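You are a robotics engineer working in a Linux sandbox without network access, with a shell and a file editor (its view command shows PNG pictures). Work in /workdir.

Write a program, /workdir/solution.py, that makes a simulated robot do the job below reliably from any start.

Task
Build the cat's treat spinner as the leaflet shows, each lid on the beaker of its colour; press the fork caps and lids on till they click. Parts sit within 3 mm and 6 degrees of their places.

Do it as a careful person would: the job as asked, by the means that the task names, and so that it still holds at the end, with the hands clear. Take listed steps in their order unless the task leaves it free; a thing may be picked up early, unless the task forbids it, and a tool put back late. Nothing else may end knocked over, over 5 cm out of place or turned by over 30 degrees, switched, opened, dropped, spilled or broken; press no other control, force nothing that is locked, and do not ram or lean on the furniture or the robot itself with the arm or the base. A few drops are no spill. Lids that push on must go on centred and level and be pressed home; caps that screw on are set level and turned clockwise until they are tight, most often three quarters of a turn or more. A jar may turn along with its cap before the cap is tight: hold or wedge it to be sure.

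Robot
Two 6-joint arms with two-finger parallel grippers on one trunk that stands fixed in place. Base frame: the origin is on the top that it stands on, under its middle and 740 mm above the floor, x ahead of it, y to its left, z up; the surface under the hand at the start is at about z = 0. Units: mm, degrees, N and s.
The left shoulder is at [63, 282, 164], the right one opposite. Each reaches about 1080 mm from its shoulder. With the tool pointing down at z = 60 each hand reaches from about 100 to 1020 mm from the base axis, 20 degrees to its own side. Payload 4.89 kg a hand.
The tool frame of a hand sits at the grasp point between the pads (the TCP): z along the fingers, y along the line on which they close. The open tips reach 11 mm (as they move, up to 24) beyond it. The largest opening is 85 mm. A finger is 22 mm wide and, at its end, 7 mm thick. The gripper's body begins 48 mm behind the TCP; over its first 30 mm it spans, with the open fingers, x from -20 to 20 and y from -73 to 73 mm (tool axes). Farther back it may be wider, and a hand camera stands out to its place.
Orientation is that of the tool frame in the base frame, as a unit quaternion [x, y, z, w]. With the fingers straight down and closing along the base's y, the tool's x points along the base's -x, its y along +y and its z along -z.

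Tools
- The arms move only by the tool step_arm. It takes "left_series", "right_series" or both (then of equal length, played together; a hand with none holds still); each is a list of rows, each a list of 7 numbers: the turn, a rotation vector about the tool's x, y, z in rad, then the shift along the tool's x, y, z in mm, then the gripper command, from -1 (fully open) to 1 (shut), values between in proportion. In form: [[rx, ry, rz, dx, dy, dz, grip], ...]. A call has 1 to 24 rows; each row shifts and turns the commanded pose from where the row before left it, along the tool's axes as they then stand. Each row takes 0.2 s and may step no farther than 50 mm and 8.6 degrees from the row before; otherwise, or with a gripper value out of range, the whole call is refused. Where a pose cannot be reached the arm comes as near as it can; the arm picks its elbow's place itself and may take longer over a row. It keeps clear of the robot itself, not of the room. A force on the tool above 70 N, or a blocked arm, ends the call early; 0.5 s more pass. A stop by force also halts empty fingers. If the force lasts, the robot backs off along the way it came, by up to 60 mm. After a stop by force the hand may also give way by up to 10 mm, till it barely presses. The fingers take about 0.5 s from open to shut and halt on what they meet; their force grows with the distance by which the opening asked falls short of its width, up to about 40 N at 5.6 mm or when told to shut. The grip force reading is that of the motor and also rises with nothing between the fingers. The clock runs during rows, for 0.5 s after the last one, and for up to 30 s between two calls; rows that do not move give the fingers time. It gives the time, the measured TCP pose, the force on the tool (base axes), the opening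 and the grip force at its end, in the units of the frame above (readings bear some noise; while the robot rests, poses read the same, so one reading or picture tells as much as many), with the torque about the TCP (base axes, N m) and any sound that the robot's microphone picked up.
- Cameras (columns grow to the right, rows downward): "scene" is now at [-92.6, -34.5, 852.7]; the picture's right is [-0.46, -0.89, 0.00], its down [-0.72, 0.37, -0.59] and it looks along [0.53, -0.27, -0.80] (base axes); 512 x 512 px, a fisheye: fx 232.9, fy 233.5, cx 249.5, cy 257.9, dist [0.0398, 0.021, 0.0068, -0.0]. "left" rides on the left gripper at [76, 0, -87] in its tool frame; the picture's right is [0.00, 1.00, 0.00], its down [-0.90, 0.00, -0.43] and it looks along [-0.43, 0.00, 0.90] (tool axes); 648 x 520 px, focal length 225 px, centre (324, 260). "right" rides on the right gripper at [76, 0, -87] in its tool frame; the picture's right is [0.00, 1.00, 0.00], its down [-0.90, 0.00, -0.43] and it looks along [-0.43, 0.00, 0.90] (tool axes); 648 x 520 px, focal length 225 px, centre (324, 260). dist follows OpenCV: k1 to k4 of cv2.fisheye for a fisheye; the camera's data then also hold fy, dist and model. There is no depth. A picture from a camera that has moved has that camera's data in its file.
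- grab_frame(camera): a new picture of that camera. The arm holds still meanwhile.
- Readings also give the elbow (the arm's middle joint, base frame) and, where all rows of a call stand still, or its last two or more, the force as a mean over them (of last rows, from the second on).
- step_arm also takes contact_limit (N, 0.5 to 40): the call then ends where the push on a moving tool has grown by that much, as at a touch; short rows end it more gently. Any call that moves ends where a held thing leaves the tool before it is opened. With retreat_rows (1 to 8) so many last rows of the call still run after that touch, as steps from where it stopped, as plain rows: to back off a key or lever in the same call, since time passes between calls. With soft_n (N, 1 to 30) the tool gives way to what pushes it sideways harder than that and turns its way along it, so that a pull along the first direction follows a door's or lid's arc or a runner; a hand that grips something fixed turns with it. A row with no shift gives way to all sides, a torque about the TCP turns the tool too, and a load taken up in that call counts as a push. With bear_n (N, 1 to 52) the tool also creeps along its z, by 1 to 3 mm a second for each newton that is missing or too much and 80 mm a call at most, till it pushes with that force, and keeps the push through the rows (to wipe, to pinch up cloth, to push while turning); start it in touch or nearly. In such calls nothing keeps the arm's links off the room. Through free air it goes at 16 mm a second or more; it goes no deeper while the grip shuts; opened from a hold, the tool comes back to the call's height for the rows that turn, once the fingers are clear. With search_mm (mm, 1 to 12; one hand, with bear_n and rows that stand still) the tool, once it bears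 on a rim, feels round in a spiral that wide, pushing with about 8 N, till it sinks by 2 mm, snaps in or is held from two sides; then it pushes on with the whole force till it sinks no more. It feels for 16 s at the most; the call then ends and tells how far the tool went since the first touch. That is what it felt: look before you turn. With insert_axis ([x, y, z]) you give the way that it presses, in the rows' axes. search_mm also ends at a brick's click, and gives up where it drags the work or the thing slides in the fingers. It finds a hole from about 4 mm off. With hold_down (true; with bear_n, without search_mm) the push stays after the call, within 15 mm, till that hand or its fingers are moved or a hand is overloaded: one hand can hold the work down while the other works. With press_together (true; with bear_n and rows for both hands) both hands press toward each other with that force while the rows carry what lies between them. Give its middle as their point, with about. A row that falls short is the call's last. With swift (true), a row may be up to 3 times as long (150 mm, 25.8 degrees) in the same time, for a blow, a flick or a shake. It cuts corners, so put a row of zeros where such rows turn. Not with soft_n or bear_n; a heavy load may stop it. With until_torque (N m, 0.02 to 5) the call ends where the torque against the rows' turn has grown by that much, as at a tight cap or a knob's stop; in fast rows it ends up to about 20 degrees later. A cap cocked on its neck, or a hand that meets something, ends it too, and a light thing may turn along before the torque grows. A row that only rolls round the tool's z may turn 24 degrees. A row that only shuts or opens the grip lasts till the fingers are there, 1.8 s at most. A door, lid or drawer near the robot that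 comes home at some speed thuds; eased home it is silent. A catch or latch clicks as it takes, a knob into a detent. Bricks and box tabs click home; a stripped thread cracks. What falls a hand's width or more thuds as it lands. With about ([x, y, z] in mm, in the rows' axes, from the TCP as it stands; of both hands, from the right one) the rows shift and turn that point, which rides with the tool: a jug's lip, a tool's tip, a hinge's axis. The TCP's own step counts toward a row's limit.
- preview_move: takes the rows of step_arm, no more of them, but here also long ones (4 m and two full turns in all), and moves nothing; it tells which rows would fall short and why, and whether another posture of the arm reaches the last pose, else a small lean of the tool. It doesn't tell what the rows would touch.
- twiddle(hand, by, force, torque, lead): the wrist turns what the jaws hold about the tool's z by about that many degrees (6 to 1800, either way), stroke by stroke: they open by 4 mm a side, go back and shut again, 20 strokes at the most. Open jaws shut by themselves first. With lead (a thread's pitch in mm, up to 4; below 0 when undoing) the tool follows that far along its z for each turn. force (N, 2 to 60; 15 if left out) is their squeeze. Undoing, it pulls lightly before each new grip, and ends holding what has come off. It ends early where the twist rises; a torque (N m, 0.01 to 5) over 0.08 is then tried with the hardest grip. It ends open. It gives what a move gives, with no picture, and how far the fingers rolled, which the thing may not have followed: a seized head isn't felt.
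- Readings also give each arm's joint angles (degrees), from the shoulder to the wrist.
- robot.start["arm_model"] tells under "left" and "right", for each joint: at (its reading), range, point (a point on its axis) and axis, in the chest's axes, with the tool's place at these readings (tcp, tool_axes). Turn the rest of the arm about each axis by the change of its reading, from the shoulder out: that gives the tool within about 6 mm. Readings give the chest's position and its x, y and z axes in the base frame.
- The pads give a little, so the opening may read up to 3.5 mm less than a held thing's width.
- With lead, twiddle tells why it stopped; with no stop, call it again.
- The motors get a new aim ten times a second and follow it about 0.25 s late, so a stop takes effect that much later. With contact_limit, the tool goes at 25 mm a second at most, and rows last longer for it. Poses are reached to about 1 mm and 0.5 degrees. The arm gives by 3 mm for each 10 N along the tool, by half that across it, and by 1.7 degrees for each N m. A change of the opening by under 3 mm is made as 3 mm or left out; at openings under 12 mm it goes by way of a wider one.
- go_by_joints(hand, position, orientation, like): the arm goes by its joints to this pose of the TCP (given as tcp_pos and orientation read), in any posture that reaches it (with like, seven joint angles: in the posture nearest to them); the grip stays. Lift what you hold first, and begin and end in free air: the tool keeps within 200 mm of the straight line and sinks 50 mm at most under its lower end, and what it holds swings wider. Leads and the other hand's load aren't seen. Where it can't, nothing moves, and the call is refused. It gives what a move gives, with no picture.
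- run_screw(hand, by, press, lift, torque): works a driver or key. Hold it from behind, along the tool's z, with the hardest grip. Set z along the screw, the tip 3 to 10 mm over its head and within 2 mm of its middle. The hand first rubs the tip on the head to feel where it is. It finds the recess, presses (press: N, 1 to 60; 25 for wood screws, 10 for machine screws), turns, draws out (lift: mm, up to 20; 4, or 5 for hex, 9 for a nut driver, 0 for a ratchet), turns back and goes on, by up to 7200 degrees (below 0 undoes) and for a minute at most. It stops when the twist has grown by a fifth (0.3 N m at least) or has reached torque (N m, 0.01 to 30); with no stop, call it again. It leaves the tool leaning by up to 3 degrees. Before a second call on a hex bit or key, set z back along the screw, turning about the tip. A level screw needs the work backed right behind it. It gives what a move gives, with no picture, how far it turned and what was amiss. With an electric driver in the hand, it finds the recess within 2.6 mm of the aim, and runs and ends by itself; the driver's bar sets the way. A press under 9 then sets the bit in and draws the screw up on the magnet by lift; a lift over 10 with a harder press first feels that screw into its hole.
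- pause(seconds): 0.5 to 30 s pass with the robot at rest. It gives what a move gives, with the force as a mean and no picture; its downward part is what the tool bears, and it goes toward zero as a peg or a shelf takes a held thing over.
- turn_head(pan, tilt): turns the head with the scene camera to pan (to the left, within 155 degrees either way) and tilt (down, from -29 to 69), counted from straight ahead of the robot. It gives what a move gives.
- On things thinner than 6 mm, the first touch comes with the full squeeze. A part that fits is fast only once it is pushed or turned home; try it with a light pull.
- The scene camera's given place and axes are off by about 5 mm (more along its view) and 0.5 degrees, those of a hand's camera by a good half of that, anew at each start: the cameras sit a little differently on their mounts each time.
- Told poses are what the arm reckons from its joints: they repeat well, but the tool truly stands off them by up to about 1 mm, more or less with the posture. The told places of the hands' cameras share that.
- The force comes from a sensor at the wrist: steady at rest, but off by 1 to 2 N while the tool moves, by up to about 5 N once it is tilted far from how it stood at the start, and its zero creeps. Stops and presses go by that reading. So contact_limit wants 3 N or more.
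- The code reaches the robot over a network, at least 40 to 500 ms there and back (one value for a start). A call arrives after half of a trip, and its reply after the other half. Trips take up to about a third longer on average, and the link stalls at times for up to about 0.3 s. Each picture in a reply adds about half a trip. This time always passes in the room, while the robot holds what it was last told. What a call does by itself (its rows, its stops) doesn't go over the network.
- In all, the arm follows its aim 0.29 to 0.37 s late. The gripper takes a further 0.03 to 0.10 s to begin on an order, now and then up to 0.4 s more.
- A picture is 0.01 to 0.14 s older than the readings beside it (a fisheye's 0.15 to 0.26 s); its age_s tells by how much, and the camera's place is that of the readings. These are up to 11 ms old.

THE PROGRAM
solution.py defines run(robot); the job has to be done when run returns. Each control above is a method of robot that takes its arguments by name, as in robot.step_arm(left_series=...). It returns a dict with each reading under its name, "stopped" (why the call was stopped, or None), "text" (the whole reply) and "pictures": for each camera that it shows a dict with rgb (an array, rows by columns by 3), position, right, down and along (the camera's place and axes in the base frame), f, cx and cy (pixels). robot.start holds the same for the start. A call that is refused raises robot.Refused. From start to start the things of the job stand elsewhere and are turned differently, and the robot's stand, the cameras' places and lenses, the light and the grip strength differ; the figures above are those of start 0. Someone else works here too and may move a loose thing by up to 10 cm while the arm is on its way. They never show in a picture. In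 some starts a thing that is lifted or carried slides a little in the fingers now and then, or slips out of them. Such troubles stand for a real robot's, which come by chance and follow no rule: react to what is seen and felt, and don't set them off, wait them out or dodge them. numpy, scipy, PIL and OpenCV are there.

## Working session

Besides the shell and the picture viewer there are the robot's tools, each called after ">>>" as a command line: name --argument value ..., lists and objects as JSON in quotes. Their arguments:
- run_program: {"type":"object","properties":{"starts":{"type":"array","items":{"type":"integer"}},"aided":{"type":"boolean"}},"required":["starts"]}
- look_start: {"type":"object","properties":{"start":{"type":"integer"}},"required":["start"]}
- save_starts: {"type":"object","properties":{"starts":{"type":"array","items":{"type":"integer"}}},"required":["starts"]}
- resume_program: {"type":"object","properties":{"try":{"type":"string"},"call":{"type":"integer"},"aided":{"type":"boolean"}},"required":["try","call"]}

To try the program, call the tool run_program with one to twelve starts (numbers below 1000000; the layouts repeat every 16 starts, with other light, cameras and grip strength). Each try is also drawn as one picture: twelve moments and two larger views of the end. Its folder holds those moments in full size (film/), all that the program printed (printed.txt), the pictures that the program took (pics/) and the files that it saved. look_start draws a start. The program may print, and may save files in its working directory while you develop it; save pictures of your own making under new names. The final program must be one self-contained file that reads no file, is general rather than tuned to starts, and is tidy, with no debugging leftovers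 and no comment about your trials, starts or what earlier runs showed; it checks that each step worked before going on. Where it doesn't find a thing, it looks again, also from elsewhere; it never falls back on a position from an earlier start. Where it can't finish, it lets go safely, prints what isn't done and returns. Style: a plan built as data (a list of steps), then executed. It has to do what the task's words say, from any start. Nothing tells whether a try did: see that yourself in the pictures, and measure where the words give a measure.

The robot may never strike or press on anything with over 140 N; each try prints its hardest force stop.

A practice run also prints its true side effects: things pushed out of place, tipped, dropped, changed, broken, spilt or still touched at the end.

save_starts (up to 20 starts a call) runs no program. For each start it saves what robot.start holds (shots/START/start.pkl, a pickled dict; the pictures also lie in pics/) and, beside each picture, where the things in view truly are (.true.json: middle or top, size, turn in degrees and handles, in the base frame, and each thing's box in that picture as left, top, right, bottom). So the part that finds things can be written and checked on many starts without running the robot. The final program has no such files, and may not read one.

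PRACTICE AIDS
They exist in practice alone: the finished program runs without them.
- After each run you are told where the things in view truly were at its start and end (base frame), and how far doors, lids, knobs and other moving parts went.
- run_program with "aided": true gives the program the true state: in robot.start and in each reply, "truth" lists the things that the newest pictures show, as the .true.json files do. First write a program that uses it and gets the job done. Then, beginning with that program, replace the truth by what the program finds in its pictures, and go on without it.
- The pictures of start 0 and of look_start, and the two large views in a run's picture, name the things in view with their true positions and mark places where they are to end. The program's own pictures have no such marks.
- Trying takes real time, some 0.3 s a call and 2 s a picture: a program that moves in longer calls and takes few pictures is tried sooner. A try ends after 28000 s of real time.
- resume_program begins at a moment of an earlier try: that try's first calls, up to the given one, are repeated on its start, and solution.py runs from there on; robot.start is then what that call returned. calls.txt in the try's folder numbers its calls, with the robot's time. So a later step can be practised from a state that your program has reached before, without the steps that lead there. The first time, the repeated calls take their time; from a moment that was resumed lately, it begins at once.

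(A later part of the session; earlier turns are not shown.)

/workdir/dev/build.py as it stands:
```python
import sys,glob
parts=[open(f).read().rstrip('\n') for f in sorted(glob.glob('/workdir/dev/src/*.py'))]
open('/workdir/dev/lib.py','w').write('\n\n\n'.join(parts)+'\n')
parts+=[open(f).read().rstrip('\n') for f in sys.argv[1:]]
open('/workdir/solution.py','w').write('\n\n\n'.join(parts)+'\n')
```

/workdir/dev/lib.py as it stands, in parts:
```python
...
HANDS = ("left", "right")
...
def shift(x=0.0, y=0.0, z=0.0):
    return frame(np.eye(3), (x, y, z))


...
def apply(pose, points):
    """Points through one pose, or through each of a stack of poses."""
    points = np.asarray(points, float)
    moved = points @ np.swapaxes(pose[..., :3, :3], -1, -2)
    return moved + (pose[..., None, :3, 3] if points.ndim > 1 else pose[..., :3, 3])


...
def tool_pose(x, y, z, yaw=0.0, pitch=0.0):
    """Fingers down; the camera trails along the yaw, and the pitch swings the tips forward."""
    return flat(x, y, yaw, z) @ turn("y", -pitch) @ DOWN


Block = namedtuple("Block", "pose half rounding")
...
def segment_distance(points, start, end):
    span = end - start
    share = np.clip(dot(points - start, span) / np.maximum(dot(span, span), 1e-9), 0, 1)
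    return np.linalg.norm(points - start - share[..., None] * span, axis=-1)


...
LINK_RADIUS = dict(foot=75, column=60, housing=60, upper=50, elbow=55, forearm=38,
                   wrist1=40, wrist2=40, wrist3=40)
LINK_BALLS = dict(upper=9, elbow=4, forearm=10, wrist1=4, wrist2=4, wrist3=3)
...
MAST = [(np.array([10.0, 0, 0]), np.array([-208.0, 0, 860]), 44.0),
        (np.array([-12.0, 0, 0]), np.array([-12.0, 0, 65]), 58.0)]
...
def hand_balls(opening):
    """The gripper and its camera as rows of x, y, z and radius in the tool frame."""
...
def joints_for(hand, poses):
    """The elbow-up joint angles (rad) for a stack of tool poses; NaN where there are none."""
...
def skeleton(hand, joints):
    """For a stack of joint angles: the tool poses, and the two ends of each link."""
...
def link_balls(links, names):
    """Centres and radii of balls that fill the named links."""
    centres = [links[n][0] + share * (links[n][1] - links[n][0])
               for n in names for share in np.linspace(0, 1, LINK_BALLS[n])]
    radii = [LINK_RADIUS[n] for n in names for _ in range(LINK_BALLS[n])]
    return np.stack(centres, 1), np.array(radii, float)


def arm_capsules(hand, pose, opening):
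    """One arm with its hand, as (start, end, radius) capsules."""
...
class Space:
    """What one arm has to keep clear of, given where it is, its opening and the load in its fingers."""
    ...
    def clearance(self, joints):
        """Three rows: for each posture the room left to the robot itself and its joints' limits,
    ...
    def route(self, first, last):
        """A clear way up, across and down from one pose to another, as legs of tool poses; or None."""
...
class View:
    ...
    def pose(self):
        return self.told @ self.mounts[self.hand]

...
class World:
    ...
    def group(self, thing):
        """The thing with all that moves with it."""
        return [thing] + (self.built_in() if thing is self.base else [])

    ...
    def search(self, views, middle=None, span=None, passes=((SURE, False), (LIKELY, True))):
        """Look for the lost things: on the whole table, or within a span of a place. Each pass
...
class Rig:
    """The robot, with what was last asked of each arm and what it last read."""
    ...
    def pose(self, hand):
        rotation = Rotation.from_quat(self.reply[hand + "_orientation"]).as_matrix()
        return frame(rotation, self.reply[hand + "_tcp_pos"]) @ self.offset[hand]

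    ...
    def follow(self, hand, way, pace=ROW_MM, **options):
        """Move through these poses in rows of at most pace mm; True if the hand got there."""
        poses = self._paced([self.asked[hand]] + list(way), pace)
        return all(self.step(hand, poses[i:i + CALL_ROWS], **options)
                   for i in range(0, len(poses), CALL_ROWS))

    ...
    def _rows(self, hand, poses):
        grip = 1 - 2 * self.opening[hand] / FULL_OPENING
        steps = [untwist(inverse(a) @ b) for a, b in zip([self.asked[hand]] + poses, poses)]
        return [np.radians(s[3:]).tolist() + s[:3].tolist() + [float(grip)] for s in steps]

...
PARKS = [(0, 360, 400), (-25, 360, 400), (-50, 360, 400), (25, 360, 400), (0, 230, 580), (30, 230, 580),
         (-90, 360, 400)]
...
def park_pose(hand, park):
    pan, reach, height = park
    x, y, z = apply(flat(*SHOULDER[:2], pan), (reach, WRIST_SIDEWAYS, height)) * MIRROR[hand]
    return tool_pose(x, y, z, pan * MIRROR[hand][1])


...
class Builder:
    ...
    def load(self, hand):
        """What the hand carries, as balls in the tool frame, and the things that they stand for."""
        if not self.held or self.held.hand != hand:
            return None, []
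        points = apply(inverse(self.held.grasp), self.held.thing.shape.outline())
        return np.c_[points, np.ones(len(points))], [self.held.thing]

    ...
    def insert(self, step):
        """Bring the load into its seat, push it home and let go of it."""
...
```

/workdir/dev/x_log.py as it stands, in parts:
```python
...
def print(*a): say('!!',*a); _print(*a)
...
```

View /workdir/runs/028_start6/film.png

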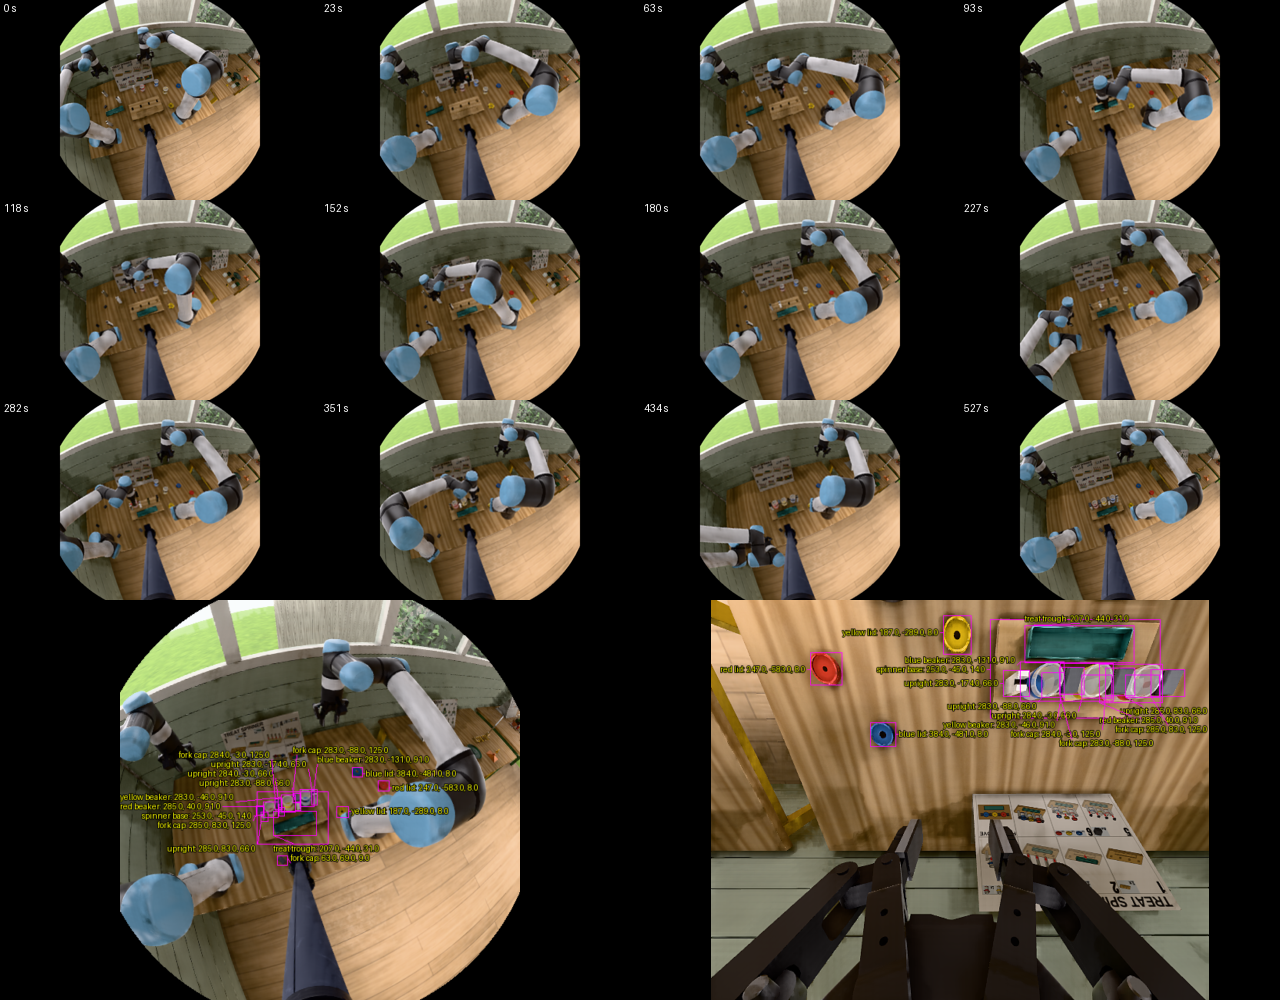

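```bash
cd /workdir; cat > dev/x_arms.py <<'EOF'
import pickle,re
def run(robot):
    rig=Rig(robot); rng=np.random.default_rng(int(abs(robot.start['left_tcp_pos'][0])*10)); out=[]
    far=[Block(shift(x=3000),np.array([1,1,1.]),0.0)]
    def go(hand,goal):
        sp=Space(hand,rig.pose(hand),85,far,MAST)
        for leg in sp.route(rig.asked[hand],goal): rig.follow(hand,leg)
    for h in HANDS: rig.follow(h,[shift(z=400-rig.pose(h)[2,3])@rig.pose(h)])
    go('right',park_pose('right',(0,360,400)))
    for park in PARKS:
        go('left',park_pose('left',park))
        other=arm_capsules('left',rig.pose('left'),85)
        own=Space('right',rig.pose('right'),85,far,MAST); oth=Space('right',rig.pose('right'),85,far,other)
        q0=joints_for('right',[rig.asked['right']])[0]; n=0
        for _ in range(6000):
            t=tool_pose(rng.uniform(-50,650),rng.uniform(-50,650),rng.uniform(20,450),rng.uniform(0,360),rng.uniform(-50,50))
            q=joints_for('right',[t])
            if not np.isfinite(q).all() or own.clearance(q)[0,0]<10: continue
            if oth.clearance(q)[0,0]>8: continue
            line=np.linspace(q0,q[0],200); P,links=skeleton('right',line)
            if own.clearance(line)[0].min()<8: continue
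            tool=apply(P,own.balls[:,:3]); w=link_balls(links,list(LINK_BALLS))
            C=np.concatenate([tool,w[0]],1); R=np.r_[own.balls[:,3],w[1]]
            g=np.min([(segment_distance(C,a,b)-R-r).min(1) for a,b,r in other],0)
            if g.min()>15 or g[0]<120: continue
            a=np.argmax(g<120); b=np.argmax(g<15)
            if b-a<6 or a<6: continue
            idx=np.r_[np.linspace(0,a,6)[1:],np.linspace(a,b,20)[1:]]
            Q=q0+(q[0]-q0)*idx[:,None]/199; poses=list(skeleton('right',Q)[0])
            try: tx=robot.preview_move(right_series=rig._rows('right',poses))['text']
            except robot.Refused as e: print('refused',str(e)[:80]); continue
            m=re.search(r'row (\d+): ([^;]*);',tx)
            out.append(dict(park=park,left=rig.pose('left'),Q=Q,row=int(m.group(1)) if m else None,why=m.group(2) if m else None,text=tx[:400])); n+=1
            if n>=45: break
    pickle.dump(out,open('arms.pkl','wb')); print(len(out)); print(out[0]['text']); print(out[1]['text'])
EOF
python3 dev/build.py dev/x_arms.py
```

```text
(no output)
```

>>> run_program --starts '[0,2]'

```text
start 0: the program ran to its end; ended at 154 s after 325 calls; force stops 0; side effects: none; picture: runs/029_start0/film.png
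truly, at the start (base frame, mm): spinner base middle [291.0, -66.0, 14.0], turned -89.0 degrees; treat trough middle [119.0, 198.0, 11.0], turned -25.0 degrees; upright middle [418.0, 67.0, 57.0], turned 41.0 degrees; upright middle [138.0, 38.0, 57.0], turned 168.0 degrees; upright middle [288.0, 281.0, 57.0], turned -159.0 degrees; upright middle [412.0, 353.0, 57.0], turned -90.0 degrees; red beaker middle [479.0, -146.0, 40.0], turned -104.0 degrees; yellow beaker middle [410.0, -460.0, 40.0], turned -51.0 degrees; blue beaker middle [345.0, -327.0, 40.0], turned -115.0 degrees; fork cap middle [448.0, 203.0, 9.0], turned -128.0 degrees; fork cap middle [354.0, 194.0, 9.0], turned 160.0 degrees; fork cap middle [645.0, 190.0, 9.0], turned -85.0 degrees; fork cap middle [313.0, 334.0, 9.0], turned 164.0 degrees; red lid middle [440.0, -269.0, 8.0], turned 72.0 degrees; leaflet middle [644.0, -100.0, 133.0], turned -90.0 degrees
truly, at the end (base frame, mm): spinner base middle [291.0, -66.0, 14.0], turned -89.0 degrees; treat trough middle [119.0, 198.0, 11.0], turned -25.0 degrees; upright middle [418.0, 67.0, 57.0], turned 41.0 degrees; upright middle [138.0, 38.0, 57.0], turned 168.0 degrees; upright middle [288.0, 281.0, 57.0], turned -159.0 degrees; upright middle [412.0, 353.0, 57.0], turned -90.0 degrees; red beaker middle [479.0, -146.0, 40.0], turned -104.0 degrees; yellow beaker middle [410.0, -460.0, 40.0], turned -51.0 degrees; blue beaker middle [345.0, -327.0, 40.0], turned -115.0 degrees; fork cap middle [448.0, 203.0, 9.0], turned -128.0 degrees; fork cap middle [354.0, 194.0, 9.0], turned 160.0 degrees; fork cap middle [645.0, 190.0, 9.0], turned -85.0 degrees; fork cap middle [313.0, 334.0, 9.0], turned 164.0 degrees; red lid middle [440.0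, -269.0, 8.0], turned 72.0 degrees; yellow lid middle [149.0, -287.0, 8.0], turned 90.0 degrees; blue lid middle [219.0, -389.0, 8.0], turned -44.0 degrees
315
every row is in reach
every row is in reach

start 2: the program ran to its end; ended at 90 s after 325 calls; force stops 0; side effects: none; picture: runs/029_start2/film.png
truly, at the start (base frame, mm): spinner base middle [334.0, -48.0, 14.0], turned -94.0 degrees; treat trough middle [396.0, 245.0, 11.0], turned -96.0 degrees; upright middle [508.0, 350.0, 57.0], turned 119.0 degrees; upright middle [144.0, 215.0, 57.0], turned 26.0 degrees; upright middle [489.0, 67.0, 57.0], turned 11.0 degrees; upright middle [496.0, 136.0, 57.0], turned 145.0 degrees; red beaker middle [436.0, -426.0, 40.0], turned -179.0 degrees; yellow beaker middle [192.0, -427.0, 40.0], turned -99.0 degrees; blue beaker middle [478.0, -547.0, 40.0], turned -156.0 degrees; fork cap middle [226.0, 278.0, 9.0], turned 31.0 degrees; fork cap middle [141.0, -64.0, 9.0], turned -172.0 degrees; fork cap middle [515.0, 467.0, 9.0], turned -131.0 degrees; red lid middle [87.0, -201.0, 8.0], turned 53.0 degrees; yellow lid middle [320.0, -377.0, 8.0], turned 130.0 degrees; blue lid middle [387.0, -273.0, 8.0], turned 25.0 degrees; leaflet middle [647.0, -32.0, 133.0], turned -88.0 degrees
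truly, at the end (base frame, mm): spinner base middle [334.0, -48.0, 14.0], turned -94.0 degrees; treat trough middle [396.0, 245.0, 11.0], turned -96.0 degrees; upright middle [508.0, 350.0, 57.0], turned 119.0 degrees; upright middle [144.0, 215.0, 57.0], turned 26.0 degrees; upright middle [489.0, 67.0, 57.0], turned 11.0 degrees; upright middle [496.0, 136.0, 57.0], turned 145.0 degrees; red beaker middle [436.0, -426.0, 40.0], turned -179.0 degrees; yellow beaker middle [192.0, -427.0, 40.0], turned -99.0 degrees; blue beaker middle [478.0, -547.0, 40.0], turned -156.0 degrees; fork cap middle [226.0, 278.0, 9.0], turned 31.0 degrees; fork cap middle [141.0, -64.0, 9.0], turned -172.0 degrees; fork cap middle [515.0, 467.0, 9.0], turned -131.0 degrees; red lid middle [87.0, -201.0, 8.0], turned 53.0 degrees; yellow lid middle [320.0, -377.0, 8.0], turned 130.0 degrees; blue lid middle [387.0, -273.0, 8.0], turned 25.0 degrees
315
every row is in reach
every row is in reach
```

```bash
cd /workdir; cat > dev/t_arms.py <<'EOF'
import sys,pickle,collections; sys.path.insert(0,'/workdir/dev')
from lib import *
D=sum([pickle.load(open(f'/workdir/runs/029_start{n}/arms.pkl','rb')) for n in (0,2)],[])
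print(collections.Counter(d['why'] for d in D))
names=list(LINK_RADIUS)+['body','palm','cam','f1','f2']
def gaps(q,left):
    P,links=skeleton('right',q[None]); other=arm_capsules('left',left,85); out={}
    hb=hand_balls(85); groups={'hand':(apply(P,hb[:,:3]),hb[:,3])}
    for n in LINK_BALLS: groups[n]=link_balls(links,[n])
    for n,(C,R) in groups.items():
        for m,(a,b,r) in zip(names,other): out[n,m]=(segment_distance(C,a,b)-R-r).min()
    return out
rows=[]
for d in D:
    if d['why'] and 'other arm' in d['why']:
        k=d['row']-1; g=gaps(d['Q'][k],d['left']); g0=gaps(d['Q'][k-1],d['left']); p=min(g,key=g.get)
        rows.append((p,g[p],g0[p],sorted(g.items(),key=lambda e:e[1])[1]))
by=collections.defaultdict(list)
for p,a,b,s in rows: by[p].append((round(a),round(b)))
for p in sorted(by): print(p,len(by[p]),sorted(by[p])[::-1][:8],sorted(by[p])[:2])
ok=collections.defaultdict(list)
for d in D:
    k=(d['row'] or 25)-2; g=gaps(d['Q'][k],d['left']); p=min(g,key=g.get); ok[p].append(round(g[p]))
print('ok min'); 
for p in sorted(ok): print(p,len(ok[p]),sorted(ok[p])[:4])
EOF
python3 dev/t_arms.py
```

```text
Counter({None: 376, 'the arm would meet the other arm': 252, "the arm would meet the robot's body": 2})
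('hand', 'column') 8 [(14, 29), (12, 26), (11, 25), (11, 24), (11, 24), (10, 30), (10, 25), (10, 22)] [(10, 22), (10, 25)]
('hand', 'elbow') 12 [(58, 63), (50, 55), (45, 51), (44, 50), (42, 48), (42, 47), (42, 47), (41, 46)] [(28, 32), (32, 36)]
('hand', 'housing') 76 [(33, 35), (31, 49), (30, 35), (30, 35), (29, 35), (28, 44), (28, 32), (27, 41)] [(9, 26), (10, 16)]
('hand', 'upper') 59 [(60, 66), (59, 65), (52, 57), (49, 56), (48, 54), (45, 50), (44, 50), (42, 48)] [(10, 32), (11, 21)]
('wrist1', 'elbow') 2 [(42, 46), (29, 37)] [(29, 37), (42, 46)]
('wrist1', 'upper') 1 [(12, 32)] [(12, 32)]
('wrist2', 'body') 8 [(19, 23), (17, 21), (15, 20), (15, 19), (14, 19), (14, 19), (13, 18), (12, 18)] [(12, 18), (13, 18)]
('wrist2', 'elbow') 21 [(49, 54), (48, 53), (42, 47), (40, 46), (40, 46), (40, 45), (40, 45), (32, 38)] [(11, 30), (13, 18)]
('wrist2', 'housing') 2 [(15, 35), (13, 18)] [(13, 18), (15, 35)]
('wrist2', 'upper') 9 [(43, 49), (43, 48), (42, 48), (36, 41), (31, 37), (21, 31), (13, 25), (13, 17)] [(11, 17), (13, 17)]
('wrist3', 'body') 7 [(14, 19), (13, 19), (13, 18), (12, 18), (12, 18), (12, 17), (11, 17)] [(11, 17), (12, 17)]
('wrist3', 'elbow') 33 [(48, 53), (44, 49), (44, 48), (43, 49), (43, 49), (42, 47), (42, 47), (42, 47)] [(18, 24), (20, 26)]
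('wrist3', 'housing') 1 [(18, 23)] [(18, 23)]
('wrist3', 'palm') 1 [(12, 20)] [(12, 20)]
('wrist3', 'upper') 12 [(55, 61), (47, 53), (45, 51), (45, 51), (44, 50), (42, 48), (39, 44), (35, 42)] [(11, 29), (15, 22)]
ok min
('hand', 'body') 13 [12, 12, 12, 13]
('hand', 'cam') 1 [13]
('hand', 'column') 12 [13, 13, 22, 23]
('hand', 'elbow') 13 [32, 36, 40, 42]
('hand', 'f1') 34 [12, 12, 12, 12]
('hand', 'f2') 8 [12, 13, 13, 14]
('hand', 'forearm') 1 [14]
('hand', 'housing') 113 [11, 11, 11, 11]
('hand', 'palm') 29 [12, 12, 12, 12]
('hand', 'upper') 129 [11, 11, 11, 11]
('wrist1', 'body') 1 [14]
('wrist1', 'elbow') 2 [37, 46]
('wrist1', 'f1') 3 [13, 14, 15]
('wrist1', 'palm') 2 [12, 15]
('wrist1', 'upper') 1 [32]
('wrist2', 'body') 19 [12, 13, 13, 13]
('wrist2', 'elbow') 22 [14, 15, 18, 18]
('wrist2', 'f1') 33 [12, 12, 12, 13]
('wrist2', 'f2') 9 [12, 12, 12, 12]
('wrist2', 'housing') 2 [18, 35]
('wrist2', 'palm') 20 [12, 12, 13, 13]
('wrist2', 'upper') 25 [11, 11, 12, 12]
('wrist2', 'wrist2') 8 [13, 13, 14, 14]
('wrist2', 'wrist3') 2 [12, 15]
('wrist3', 'body') 17 [12, 13, 14, 14]
('wrist3', 'elbow') 34 [24, 26, 26, 27]
('wrist3', 'f1') 20 [12, 12, 13, 13]
('wrist3', 'f2') 4 [12, 14, 14, 14]
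('wrist3', 'housing') 1 [23]
('wrist3', 'palm') 19 [12, 12, 12, 12]
('wrist3', 'upper') 21 [12, 12, 12, 12]
('wrist3', 'wrist2') 8 [12, 12, 14, 14]
('wrist3', 'wrist3') 4 [13, 13, 14, 14]
```

```bash
cd /workdir; cat >> dev/t_arms.py <<'EOF'
print('along upper')
from collections import defaultdict
F=defaultdict(list);K=defaultdict(list)
def loc(q,left):
    P,links=skeleton('right',q[None]); hb=hand_balls(85); w=link_balls(links,list(LINK_BALLS))
    C=np.concatenate([apply(P,hb[:,:3]),w[0]],1)[0]; R=np.r_[hb[:,3],w[1]]
    a,b,r=arm_capsules('left',left,85)[3]; g=segment_distance(C,a,b)-R-r; i=g.argmin()
    return np.clip((C[i]-a)@(b-a)/((b-a)@(b-a)),0,1),g[i]
for d in D:
    k=(d['row'] or 25)-2; g=gaps(d['Q'][k],d['left']); p=min(g,key=g.get)
    if p[1] in('upper','elbow','housing'):
        s,gg=loc(d['Q'][k],d['left']); (F if d['row'] else K)[int(s*9.99)].append(round(gg))
for s in range(10): print(s,'last ok before a refusal',sorted(F[s])[::-1][:6],len(F[s]),'never refused',sorted(K[s])[:3],len(K[s]))
print([ (d['park'],np.degrees(d['Q'][d['row']-1]).round(),skeleton('right',d['Q'][d['row']-1][None])[0][0,:3,3].round()) for d in D if d['why'] and 'body' in d['why']])
EOF
python3 dev/t_arms.py | sed -n '/along upper/,$p'
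```

```text
along upper
0 last ok before a refusal [71, 65, 61, 55, 54, 51] 45 never refused [24, 27, 28] 31
1 last ok before a refusal [53, 47, 45, 45, 44, 42] 34 never refused [30, 34] 2
2 last ok before a refusal [42, 40, 38, 34, 33, 32] 21 never refused [11, 12, 12] 10
3 last ok before a refusal [50, 28, 23, 22, 19, 18] 6 never refused [11, 12, 12] 21
4 last ok before a refusal [49, 46, 44, 42, 33, 32] 10 never refused [11, 11, 12] 22
5 last ok before a refusal [57, 54, 52, 49, 39, 37] 12 never refused [11, 12, 12] 24
6 last ok before a refusal [65, 43, 42, 41, 40, 31] 11 never refused [11, 11, 11] 21
7 last ok before a refusal [54, 48, 46, 44, 43, 41] 10 never refused [13, 15] 2
8 last ok before a refusal [66, 61, 61, 57, 57, 56] 25 never refused [] 0
9 last ok before a refusal [73, 61, 60, 60, 59, 59] 54 never refused [20, 53] 2
[((30, 230, 580), array([ 65.,  37.,  83., 112.,  56., -93.]), array([ 95., 296.,  95.])), ((30, 230, 580), array([ 70.,  35.,  98., 163.,  81., 147.]), array([152., 328.,  81.]))]
```

```bash
cd /workdir; for n in 1 4; do grep -B13 -A14 "stuck" runs/028_start$n/trace.txt | cut -c1-190; echo ------; done
```

```text
    * 277 [('contact_limit', 24)] None snap F [-1.9, -1.2, 21.5] w 36.8 
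   lower 24 -> [0.1, 0.4, -1.4] clicks 1
   released ([-0.4, 0.2, -0.9], 0.3, 0.1, 0)
STEP cap call 281 pic 77 t=643
 take cap [124.6, 28.1, 8.5] right cost 0.2 tilt 0/0 park (0, 230, 580) 
   ref  79 [-0.4, -0.1, -0.2, 0.0, 0.0, -0.0] ev 0.93/26 ([-0.2, -0.8, -0.5], -0.3, 0.2, 0)
   took: moved [0.2, -2.0] w 36.8
   load 80 [0.0, -0.0, 0.1, 0.0, -0.0, -0.0] ev 0.86/18 ([-0.4, -0.8, 0.1], -0.4, 0.2, 0)
   aim base [-0.3, 0.4, -0.5, 0.0, 0.1, -0.1] ev 0.79/500 host [-0.1, 0.2] ([-1.1, 0.9, -0.5], 0.2, 0.2, 0)
   load 81 [0.0, -0.0, -0.2, -0.0, -0.0, 0.0] ev 0.70/26 ([-1.1, -0.3, -0.3], -0.4, 0.4, 0)
   aim base [-0.3, -0.1, 0.4, -0.0, 0.2, -0.0] ev 0.74/458 host [-0.1, 0.3] ([-1.1, 1.2, -0.1], 0.2, 0.4, 0)
    . 300 [('contact_limit', 6)] touch  F [0.3, -0.5, 1.6] w 36.8 
   lower 6 -> [0.5, 0.9, 5.3] clicks 0
!! cap: the cap stuck 5 mm above its seat
   load 82 [0.0, -0.0, 0.3, -0.0, -0.0, 0.0] ev 0.90/18 ([-0.6, 0.2, 0.6], -0.0, 0.7, 1)
   aim base [-0.1, -0.0, -0.3, 0.0, -0.3, 0.1] ev 0.72/496 host [-0.0, 0.1] ([-1.1, 1.4, -0.4], 0.3, 0.2, 0)
   load 83 [0.0, -0.0, -0.3, 0.0, -0.0, -0.0] ev 0.69/26 ([-1.2, -0.3, -0.4], 0.5, 0.7, 1)
   aim base [0.0, -0.2, 0.1, -0.0, 0.1, 0.0] ev 0.73/460 host [-0.0, 0.2] ([-1.3, 1.4, -0.3], 0.3, 0.3, 0)
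    . 311 [('contact_limit', 6)] touch  F [-0.2, -0.2, 1.1] w 36.8 
   lower 6 -> [-0.2, 0.8, 5.2] clicks 0
!! cap: the cap stuck 5 mm above its seat
   load 84 [0.0, -0.0, 0.2, -0.0, -0.0, -0.0] ev 0.90/18 ([-0.9, -0.8, 0.1], 0.2, 0.7, 1)
   aim base [-0.1, -0.1, -0.3, 0.0, 0.0, -0.0] ev 0.74/496 host [-0.2, 0.1] ([-1.4, 1.4, -0.5], 0.3, 0.3, 0)
   load 85 [-0.0, -0.0, -1.5, 0.0, -0.0, -0.0] ev 0.80/26 ([-1.0, -0.2, -0.4], 0.2, 0.5, 0)
   aim base [-0.0, 0.1, 0.1, -0.0, 0.0, -0.0] ev 0.72/466 host [-0.2, 0.0] ([-1.4, 1.5, -0.4], 0.3, 0.3, 0)
    . 322 [('contact_limit', 6)] touch  F [0.3, -0.4, -0.4] w 36.8 
   lower 6 -> [-0.1, 0.6, 4.3] clicks 0
    * 323 [('contact_limit', 24)] touch snap F [-0.3, -0.3, 2.2] w 36.8 
   lower 24 -> [0.4, -0.2, -0.5] clicks 1
   released ([-0.4, 0.0, -0.4], 0.4, 0.4, 0)
STEP cap call 326 pic 87 t=768
 take cap [502.9, 58.6, 8.5] right cost 0.3 tilt 0/0 park (0, 230, 580) 
   ref  89 [-1.2, -0.0, -0.1, -0.0, 0.0, -0.0] ev 0.63/26 ([-1.2, 0.6, -0.5], 0.7, 0.2, 0)
   took: moved [-2.8, -0.8] w 37.2
   load 90 [-0.0, -0.0, -3.5, -0.0, -0.0, 0.0] ev 0.91/20 ([-1.0, -0.2, 0.2], 0.1, 0.2, 0)
------
    * 265 [('contact_limit', 24)] None snap F [-3.3, 1.4, 22.0] w 36.8 
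   lower 24 -> [0.2, -0.4, -0.8] clicks 1
   released ([0.7, -1.4, -0.9], 0.0, 0.3, 0)
STEP cap call 269 pic 73 t=553
 take cap [406.9, 395.0, 8.5] left cost 0.2 tilt 0/0 park (-25, 360, 400) 
   ref  75 [0.6, -0.0, -0.2, -0.0, 0.0, -0.0] ev 0.57/26 ([-0.1, -0.7, -0.5], 0.2, 0.2, 0)
   took: moved [-1.0, 0.2] w 36.8
   load 76 [-0.0, 0.0, 1.3, -0.0, 0.0, -0.0] ev 0.82/16 ([0.3, 0.3, 1.3], -0.1, 0.4, 0)
   aim base [-0.2, -0.9, -1.2, -0.2, -0.0, -0.1] ev 0.74/509 host [0.1, 0.2] ([1.5, -1.3, -1.5], -0.1, 0.2, 0)
   load 77 [-0.0, 0.0, -0.9, 0.0, 0.0, 0.0] ev 0.91/24 ([0.4, 0.5, 0.4], -0.0, 0.2, 0)
   aim base [0.4, 0.3, 0.3, 0.0, -0.1, 0.0] ev 0.71/444 host [-0.1, -0.0] ([1.2, -0.8, -1.2], -0.1, 0.3, 0)
    . 288 [('contact_limit', 6)] touch  F [-0.5, -0.7, 1.7] w 36.8 
   lower 6 -> [0.7, 0.1, 6.9] clicks 0
!! cap: the cap stuck 7 mm above its seat
   load 78 [-0.0, 0.0, 0.9, 0.0, 0.0, 0.0] ev 0.80/17 ([0.2, 0.3, 1.6], 0.4, 0.3, 0)
   aim base [-0.2, -0.0, 0.1, -0.0, -0.1, -0.1] ev 0.74/510 host [-0.1, 0.2] ([1.2, -1.1, -1.1], -0.1, 0.4, 0)
   load 79 [-0.0, 0.0, -0.9, 0.0, 0.0, 0.0] ev 0.92/24 ([-0.1, -0.4, 0.4], -0.1, 0.2, 0)
   aim base [0.1, 0.2, 0.0, -0.0, -0.1, -0.1] ev 0.71/445 host [-0.1, 0.2] ([1.0, -1.1, -1.1], -0.2, 0.5, 0)
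    . 299 [('contact_limit', 6)] touch  F [-0.3, -0.1, 0.9] w 36.8 
   lower 6 -> [0.6, -0.2, 6.5] clicks 0
    * 300 [('bear_n', 24), ('search_mm', 4)] stopped in row 3 (left hand): it sank and bears again, or is held from two sides; the commanded pose is now the measured one snap F [-1.0, 0.8, 1
   released ([0.8, -5.7, -0.4], -0.5, 1.4, 0)
STEP cap call 304 pic 81 t=658
 take cap [170.5, 36.6, 8.5] left cost 0.4 tilt 0/0 park (-25, 360, 400) 
   ref  83 [0.1, -0.0, -0.6, -0.0, -0.0, -0.0] ev 0.90/24 ([-0.1, -1.3, -0.5], 0.6, 0.2, 0)
   took: moved [-0.6, -0.6] w 37.2
   load 84 [-0.0, -0.0, -0.0, -0.0, 0.0, -0.0] ev 0.89/16 ([0.5, -0.6, -0.3], 0.7, 0.5, 0)
   aim base [-0.0, -0.3, -0.4, 0.1, 0.2, 0.0] ev 0.75/474 host [-0.1, -0.1] ([1.3, -1.0, -1.5], -0.2, 0.3, 0)
------
```

```bash
cd /workdir; cat > dev/t_lower.py <<'EOF'
import sys,re,glob,collections
R=collections.defaultdict(list)
for f in sys.argv[1:]:
    part=None; seq=[]
    for l in open(f+'/trace.txt'):
        if l.startswith('STEP'): part=l.split(' call')[0].split()[-1]
        m=re.match(r'\s+lower (\d+) -> \[(.*?), (.*?), (.*?)\] clicks (\d)',l)
        if m and m.group(1)!='4': seq.append('%s%s'%(m.group(4),'*' if m.group(5)!='0' else ''))
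        if 'search_mm' in l: seq.append('S')
        if l.startswith(('   released','!!')) and seq: R[part].append('>'.join(seq)+('!' if l.startswith('!!') else '')); seq=[]
for p in R: print(p,'  '.join(R[p]))
EOF
python3 dev/t_lower.py runs/028_start* runs/020_start* runs/017_start2
```

```text
trough 5.2>S  -0.1  -1.1  -0.5  0.2  -0.4  -0.3  -0.1  -0.4  -0.4  -0.5  -3.7
upright -1.5>-1.5  -0.6>-0.6  -1.2>-1.2  0.6>0.6  15.0>-0.6  -0.1>-0.1  14.6>-0.9  -0.2>-0.1  15.5>-0.2  -0.2>-0.2  0.4>0.3  16.6>0.5  16.2>-0.4  15.6>-0.7  -1.1>-1.2  16.8>0.6  -0.7>-0.7  -0.3>-0.3  0.0>0.0  17.1>S  -0.3>-0.3  0.1>0.1  -0.6>-0.7  15.9>0.5  -0.2>-0.3  -0.4>-0.4  -0.6>-0.6  -1.5>-1.6  0.6>0.6  1.3>1.3  4.6>4.6  -0.0>-0.1  -1.1>-1.4  -0.2>-0.2  0.1>0.2  -0.2>-0.2  -1.6>-1.7  -1.0>-0.9  11.9>-3.4  13.6>13.1>S  -0.4>-0.4  -0.6>-0.5  -0.1>-0.1  -0.7>-0.7  -0.2>-0.2  0.6>0.6  1.2>1.2  1.1>1.1
beaker -0.4  -0.6  -0.3  0.2  -0.1  -0.9  0.5  -0.1  -0.1  -0.3  -0.6  -0.1  0.1  -0.5  -0.4  0.2  -0.2  -0.0  -0.7  0.4  0.2  0.6  0.4  0.6  0.2  0.1  -0.2  -0.9  19.2!  18.6!  19.0>S!  -0.3  -0.4  0.3  0.2  -0.3  -0.2  0.6
cap 0.1>-1.4*  5.3!  5.2!  4.3>-0.5*  -0.1>-0.7  3.2>-0.9*  0.4>-1.0*  0.6>-0.5*  4.7  -0.4>-2.2*  0.2>-0.7*  0.1>-1.3*  4.9  1.6>0.5*  3.9>-0.9*  0.3>-0.9*  0.1>-1.3*  1.7>0.4*  3.6>-0.8*  6.9!  6.5>S  1.1>0.9  0.9>-0.2*  0.7>-0.2*  0.4>-1.1*  3.4>-1.0*  4.2>-0.1*  3.4>-0.2*  -0.2>-1.2*  3.7>2.9>S  6.2>S  1.0>-0.5*  0.8>-0.3*  0.9>-0.4*  0.5>-0.8*  3.5>-0.8*  3.2>-0.5*  0.8>-1.8  2.6>-0.3  -0.1>-1.6*  0.2>-1.1*  4.8  0.7>-0.1  3.8!  3.9>0.0*  0.8>0.9  -2.6>-3.1  -0.8>-2.3*
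lid 0.9>-2.6  -2.9>-2.9  1.5>-2.7*  1.1>-1.9*  -2.5>-3.0  0.6>-1.4*  3.5>-0.6*  -1.1>-2.5*  1.9>-0.9*  5.6>-2.5*  2.2>-1.3*  0.9>-0.8  5.5>5.3>S  14.7!  6.4>3.8  3.9>0.4*  6.2>-1.5*  6.6>4.1  1.5>-2.9*  4.6>-0.2*  6.9>6.5>S  1.1>-0.4*  1.5>-2.0*  1.1>-3.8*  1.8>-1.2*  5.3!  5.8>S  -0.1>-3.1  1.8>-1.8*
```

```bash
cd /workdir; for r in runs/028_start* runs/020_start* runs/017_start2; do echo $r; python3 dev/t_lower.py $r | grep -E "S|!"; done; grep -B12 -A30 "beaker stuck" runs/028_start15/trace.txt | cut -c1-170 | head -70
```

```text
runs/028_start1
trough 5.2>S
cap 0.1>-1.4*  5.3!  5.2!  4.3>-0.5*  -0.1>-0.7  3.2>-0.9*
runs/028_start13
runs/028_start14
runs/028_start15
runs/028_start4
upright -0.7>-0.7  -0.3>-0.3  0.0>0.0  17.1>S
cap 3.6>-0.8*  6.9!  6.5>S  1.1>0.9  0.9>-0.2*
runs/028_start5
lid 5.5>5.3>S  14.7!  6.4>3.8  3.9>0.4*
runs/028_start6
cap 3.4>-0.2*  -0.2>-1.2*  3.7>2.9>S
runs/028_start7
cap 6.2>S  1.0>-0.5*  0.8>-0.3*  0.9>-0.4*
runs/020_start0
lid 4.6>-0.2*  6.9>6.5>S  1.1>-0.4*
runs/020_start1
runs/020_start15
upright -1.6>-1.7  -1.0>-0.9  11.9>-3.4  13.6>13.1>S
beaker -0.9  19.2!  18.6!  19.0>S!  -0.3
runs/020_start3
runs/017_start2
cap 0.7>-0.1  3.8!  3.9>0.0*  0.8>0.9  -2.6>-3.1  -0.8>-2.3*
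lid 5.3!  5.8>S  -0.1>-3.1  1.8>-1.8*
```

```bash
cd /workdir; sed -n '/^STEP red lid/,$p' runs/028_start5/trace.txt | cut -c1-175 | head -90
```

```text
STEP red lid call 316 pic 86 t=618
 take red lid [264.5, -235.5, 8.0] left cost 0.2 tilt 0/0 park (0, 360, 400) 
   ref  88 [-0.4, 0.7, -0.7, 0.0, -0.0, 0.0] ev 0.66/27 ([0.7, 0.4, -0.0], 0, 0.2, 0)
   took: moved [1.1, -0.5] w 56.8
   load 89 [-0.0, -0.0, -0.4, 0.0, 0.0, -0.0] ev 0.89/22 ([1.0, -0.1, 0.1], 0, 0.2, 0)
   aim base [0.7, -1.2, -0.7, 0.0, 0.1, 0.4] ev 0.62/323 host [-0.2, -0.2] ([0.7, -0.0, -1.3], -0.2, 0.1, 0)
   load 90 [-0.0, -0.0, 0.6, -0.0, -0.0, 0.0] ev 0.77/20 ([0.5, -0.1, 0.0], 0, 0.2, 0)
   aim base [-0.3, -0.1, 0.1, -0.0, 0.0, 0.0] ev 0.69/263 host [-0.4, -0.5] ([0.6, 0.2, -1.2], -0.1, 0.1, 0)
    . 336 [('contact_limit', 6)] touch  F [0.5, 1.2, 1.5] w 56.8 
   lower 6 -> [0.1, -0.6, 5.5] clicks 0
    . 337 [('contact_limit', 24)] touch  F [0.9, 0.1, 1.2] w 56.8 
   lower 24 -> [0.9, -0.2, 5.3] clicks 0
    * 338 [('bear_n', 24), ('search_mm', 4)] stopped in row 3 (left hand): it sank and bears again, or is held from two sides; the commanded pose is now the measured one snap 
   released ([2.9, -0.4, 0.3], 0, 0.9, 0)
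STEP yellow lid call 342 pic 92 t=678
 take yellow lid [124.9, -254.5, 8.0] left cost 1.9 tilt 14/14 park (-90, 360, 400) 
!! yellow lid: things are not as they were round the yellow lid
 examine [124.9, -254.5, 8.0] pic 93 call 346
 take yellow lid [125.5, -253.9, 8.0] left cost 2.4 tilt 15/14 park (-90, 360, 400) 
!! yellow lid: things are not as they were round the yellow lid
 examine [125.5, -253.9, 8.0] pic 114 call 396
 take yellow lid [125.4, -253.0, 5.3] left cost 0.3 tilt 43/0 park (-90, 360, 400) 
!! yellow lid: there is no room to take the yellow lid so
 take yellow lid [123.6, -263.3, 5.3] right cost 0.6 tilt 43/0 park (0, 360, 400) 
   ref  121 [0.2, 0.1, 0.0, -0.0, -0.0, -0.0] ev 0.44/33 ([-1.9, -0.7, -2.6], 0, 43.1, 0)
   took: moved [0.2, 6.5] w 56.8
   load 122 [0.0, 0.0, 0.0, 0.0, -0.0, -0.0] ev 0.42/27 ([-1.1, 1.5, -2.5], 0, 0.2, 43)
   aim base [-0.9, -1.1, 0.7, -0.1, -0.1, -0.2] ev 0.69/391 host [0.2, 0.6] ([-0.5, 1.2, -0.5], -0.3, 0.1, 0)
   load 123 [0.0, -0.0, 7.6, -0.0, 0.0, 0.0] ev 0.41/19 ([-1.1, 1.9, 5.1], 0, 0.1, 43)
   aim base [0.1, -0.2, -0.2, -0.1, 0.0, -0.0] ev 0.73/336 host [0.0, 0.7] ([-0.6, 1.1, -0.7], -0.4, 0.1, 0)
    . 430 [('contact_limit', 6)] touch  F [0.0, 2.6, 2.4] w 56.8 
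   lower 6 -> [0.6, 1.6, 14.7] clicks 0
!! yellow lid: the yellow lid stuck 11 mm above its seat
   load 124 [-0.0, 0.0, -5.6, 0.0, -0.0, -0.0] ev 0.57/25 ([-1.1, 3.2, -0.8], 0, 0.1, 4)
   aim base [-0.5, 0.1, -0.0, 0.1, -0.1, 0.0] ev 0.76/389 host [0.0, 0.6] ([-0.6, 1.6, -0.8], -0.4, 0.1, 0)
   load 125 [-0.0, 0.0, 0.0, 0.0, 0.0, -0.0] ev 0.51/23 ([-1.2, 3.6, -0.7], 0, 0.2, 4)
   aim base [0.2, -0.2, -0.2, -0.0, -0.0, 0.1] ev 0.75/320 host [-0.2, 0.6] ([-0.7, 1.4, -1.0], -0.2, 0.1, 0)
    . 441 [('contact_limit', 6)] touch  F [0.4, 0.3, 1.3] w 56.8 
   lower 6 -> [-0.2, -0.1, 6.4] clicks 0
    . 442 [('contact_limit', 24)] touch  F [-0.2, 0.3, 2.3] w 56.8 
   lower 24 -> [0.6, 0.2, 3.8] clicks 0
   released ([-0.9, 3.7, -1.2], 0, 0.4, 11)
   sits yellow lid [-0.1, -0.9, -2.7, -0.0, 0.1, 0.0] ev 0.49/37
   PRESS
    * 450 [('contact_limit', 25)] None snap F [-2.1, -0.5, 19.6] w 27.6 
STEP blue lid call 451 pic 127 t=908
 take blue lid [541.9, -379.9, 8.0] right cost 0.2 tilt 0/0 park (0, 360, 400) 
   ref  129 [-0.9, 1.1, -0.1, 0.0, 0.0, 0.0] ev 0.63/29 ([-1.1, 0.6, -0.0], 0, 0.1, 0)
   took: moved [-1.6, 1.3] w 56.4
   load 130 [0.0, -0.0, -0.0, 0.0, 0.0, -0.0] ev 0.62/24 ([-0.6, 0.9, 0.5], 0, 0.1, 0)
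   aim base [0.0, 0.7, 1.0, 0.0, 0.1, -0.2] ev 0.66/279 host [-0.2, 0.1] ([-0.4, 1.3, -0.4], -0.3, 0.0, 0)
   load 131 [0.0, -0.0, 0.2, -0.0, -0.0, 0.0] ev 0.77/22 ([-0.4, 0.2, -0.4], 0, 0.1, 0)
   aim base [-0.1, -0.0, -0.3, -0.1, 0.0, -0.0] ev 0.65/219 host [-0.1, -0.1] ([-0.4, 1.4, -0.7], -0.3, 0.0, 0)
    . 470 [('contact_limit', 6)] touch  F [0.6, 0.8, 0.0] w 56.4 
   lower 6 -> [0.2, -0.4, 3.9] clicks 0
    * 471 [('contact_limit', 24)] touch snap F [0.1, 0.7, 1.8] w 56.4 
   lower 24 -> [0.7, -0.4, 0.4] clicks 1
   released ([-0.7, 0.1, 0.2], 0, 0.1, 0)
END t=941 calls 475 pics 133 simtime 740.7
```

```bash
cd /workdir; sed -n '3,18p' runs/028_start1/trace.txt | cut -c1-200;  echo; grep -B9 -A5 "search_mm" runs/028_start6/trace.txt runs/028_start7/trace.txt -h| cut -c1-200
```

```text
   [('trough', ([1.1, 2.0, -0.0], -0.3, 0.0, 0)), ('upright', ([-1.6, -0.2, 0.7], 0.2, 80.2, 80))]
STEP trough call 42 pic 18 t=204
 take upright [210.4, 232.8, 21.7] right cost 7.3 tilt 36/45 park (0, 230, 580) relay [498.0, 266.0, 0.0]
   ref  20 [0.4, -0.3, -0.1, 0.0, 0.0, -0.0] ev 0.50/65 ([-0.9, 2.3, 0.7], -0.8, 80.3, 80)
   took: moved [0.5, 0.8] w 30.0
   load 21 [-0.1, -0.0, -1.2, 0.0, 0.5, -0.0] ev 0.51/70 ([-1.1, 1.4, 0.5], 0.2, 0.8, 0)
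    . 63 [('contact_limit', 4)] touch  F [0.7, -0.7, -0.7] w 30.0 
   lower 4 -> [-0.0, -0.1, 0.2] clicks 0
   released ([-1.1, 1.8, -0.3], 0.1, 0.2, 0)
 take trough [281.1, 289.0, 11.0] right cost 0.2 tilt 0/0 park (0, 230, 580) 
   ref  25 [-0.6, -0.5, -0.6, 0.0, -0.0, -0.0] ev 0.66/114 ([0.1, 0.2, -0.0], -0.3, 0.1, 0)
   took: moved [-0.8, -2.0] w 50.0
   load 26 [-0.0, -0.0, -0.6, 0.0, -0.0, -0.0] ev 0.67/114 ([-0.3, -0.4, -0.4], 0.4, 0.1, 0)
   aim base [0.4, -0.3, 0.2, -0.0, -0.0, -0.0] ev 0.97/105 host [0.0, -0.0] ([-0.4, 0.8, -0.3], 0.1, 0.0, 0)
   load 27 [0.0, -0.1, 0.3, 0.0, -0.1, -0.0] ev 0.69/114 ([-0.3, 0.1, 0.0], 0.3, 0.1, 0)
   aim base [-0.0, 0.1, -0.1, 0.0, 0.0, -0.0] ev 0.95/84 host [0.0, -0.0] ([-0.3, 0.8, -0.5], 0.1, 0.0, 0)

   took: moved [2.2, 1.3] w 37.6
   load 77 [0.0, 0.0, -2.3, 0.0, -0.0, 0.0] ev 0.89/33 ([-0.3, -1.2, -1.8], -1.8, 0.1, 0)
   aim base [0.4, 0.3, -0.1, -0.0, -0.1, 0.0] ev 0.80/375 host [0.0, -0.0] ([0.9, -2.2, -1.2], 0.4, 0.0, 0)
   load 78 [-0.0, 0.0, -0.1, 0.0, 0.0, 0.0] ev 0.87/33 ([-0.1, -1.1, -2.1], -2.2, 0.2, 0)
   aim base [-0.1, -0.3, 0.0, -0.0, -0.0, 0.0] ev 0.81/349 host [-0.0, 0.0] ([0.7, -2.0, -1.2], 0.5, 0.0, 0)
    . 288 [('contact_limit', 6)] touch  F [0.0, -1.5, 0.1] w 37.3 
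   lower 6 -> [0.8, 0.3, 3.7] clicks 0
    . 289 [('contact_limit', 24)] touch  F [0.9, -1.5, 1.7] w 37.3 
   lower 24 -> [0.4, -0.4, 2.9] clicks 0
    * 290 [('bear_n', 24), ('search_mm', 4)] stopped in row 3 (left hand): it sank and bears again, or is held from two sides; the commanded pose is now the measured one snap F [0.3, -1.8, 0.6] w 37.3
   released ([-0.6, -4.7, -3.2], -0.3, 0.5, 0)
STEP cap call 294 pic 80 t=624
 take cap [63.3, 69.0, 8.5] right cost 6.4 tilt 29/29 park (-50, 360, 400) 
    * 296 [] None  F [-0.3, -0.6, -0.4] w 50.8 as far as the arm can: row 15 (row 15: the arm would meet the other arm; short by 37.0 mm and 6.0 degrees)
right joints allow a turn about the tool's z of: [190.0, -150.0]
--
 take cap [202.1, 141.3, 8.5] right cost 0.3 tilt 0/0 park (0, 360, 400) 
   ref  87 [-0.2, 0.0, 0.0, 0.0, -0.0, -0.0] ev 0.47/24 ([1.0, -0.0, -0.5], 0.5, 0.2, 0)
   took: moved [0.8, 0.7] w 36.8
   load 88 [0.0, -0.0, 0.1, 0.0, -0.0, -0.0] ev 0.85/24 ([0.4, -0.6, 0.8], 0.2, 0.3, 0)
   aim base [-0.4, -0.1, 0.7, 0.0, 0.0, -0.0] ev 0.72/494 host [0.1, -0.0] ([0.8, 0.4, -1.0], -0.0, 0.2, 0)
   load 89 [-0.0, 0.0, -0.2, 0.0, 0.0, -0.0] ev 0.81/24 ([0.7, -0.4, 0.3], -0.2, 0.3, 0)
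   aim base [-0.1, -0.0, -0.2, 0.0, -0.1, 0.1] ev 0.72/444 host [-0.0, 0.2] ([0.8, 0.2, -1.2], 0.1, 0.1, 0)
    . 320 [('contact_limit', 6)] touch  F [0.1, 0.3, 0.9] w 36.8 
   lower 6 -> [0.2, 0.1, 6.2] clicks 0
    * 321 [('bear_n', 24), ('search_mm', 4)] stopped in row 3 (right hand): it sank and bears again, or is held from two sides; the commanded pose is now the measured one snap F [-0.1, 0.3, 2.4] w 36.
   released ([1.0, -1.3, -0.3], 0.2, 0.4, 0)
STEP cap call 325 pic 91 t=682
 take cap [405.2, 41.1, 8.5] right cost 0.4 tilt 0/0 park (0, 360, 400) 
   ref  93 [0.4, 0.1, -0.1, -0.0, 0.0, -0.0] ev 0.93/26 ([0.8, 1.6, -0.5], -0.4, 0.3, 0)
   took: moved [0.4, 1.1] w 36.8
```

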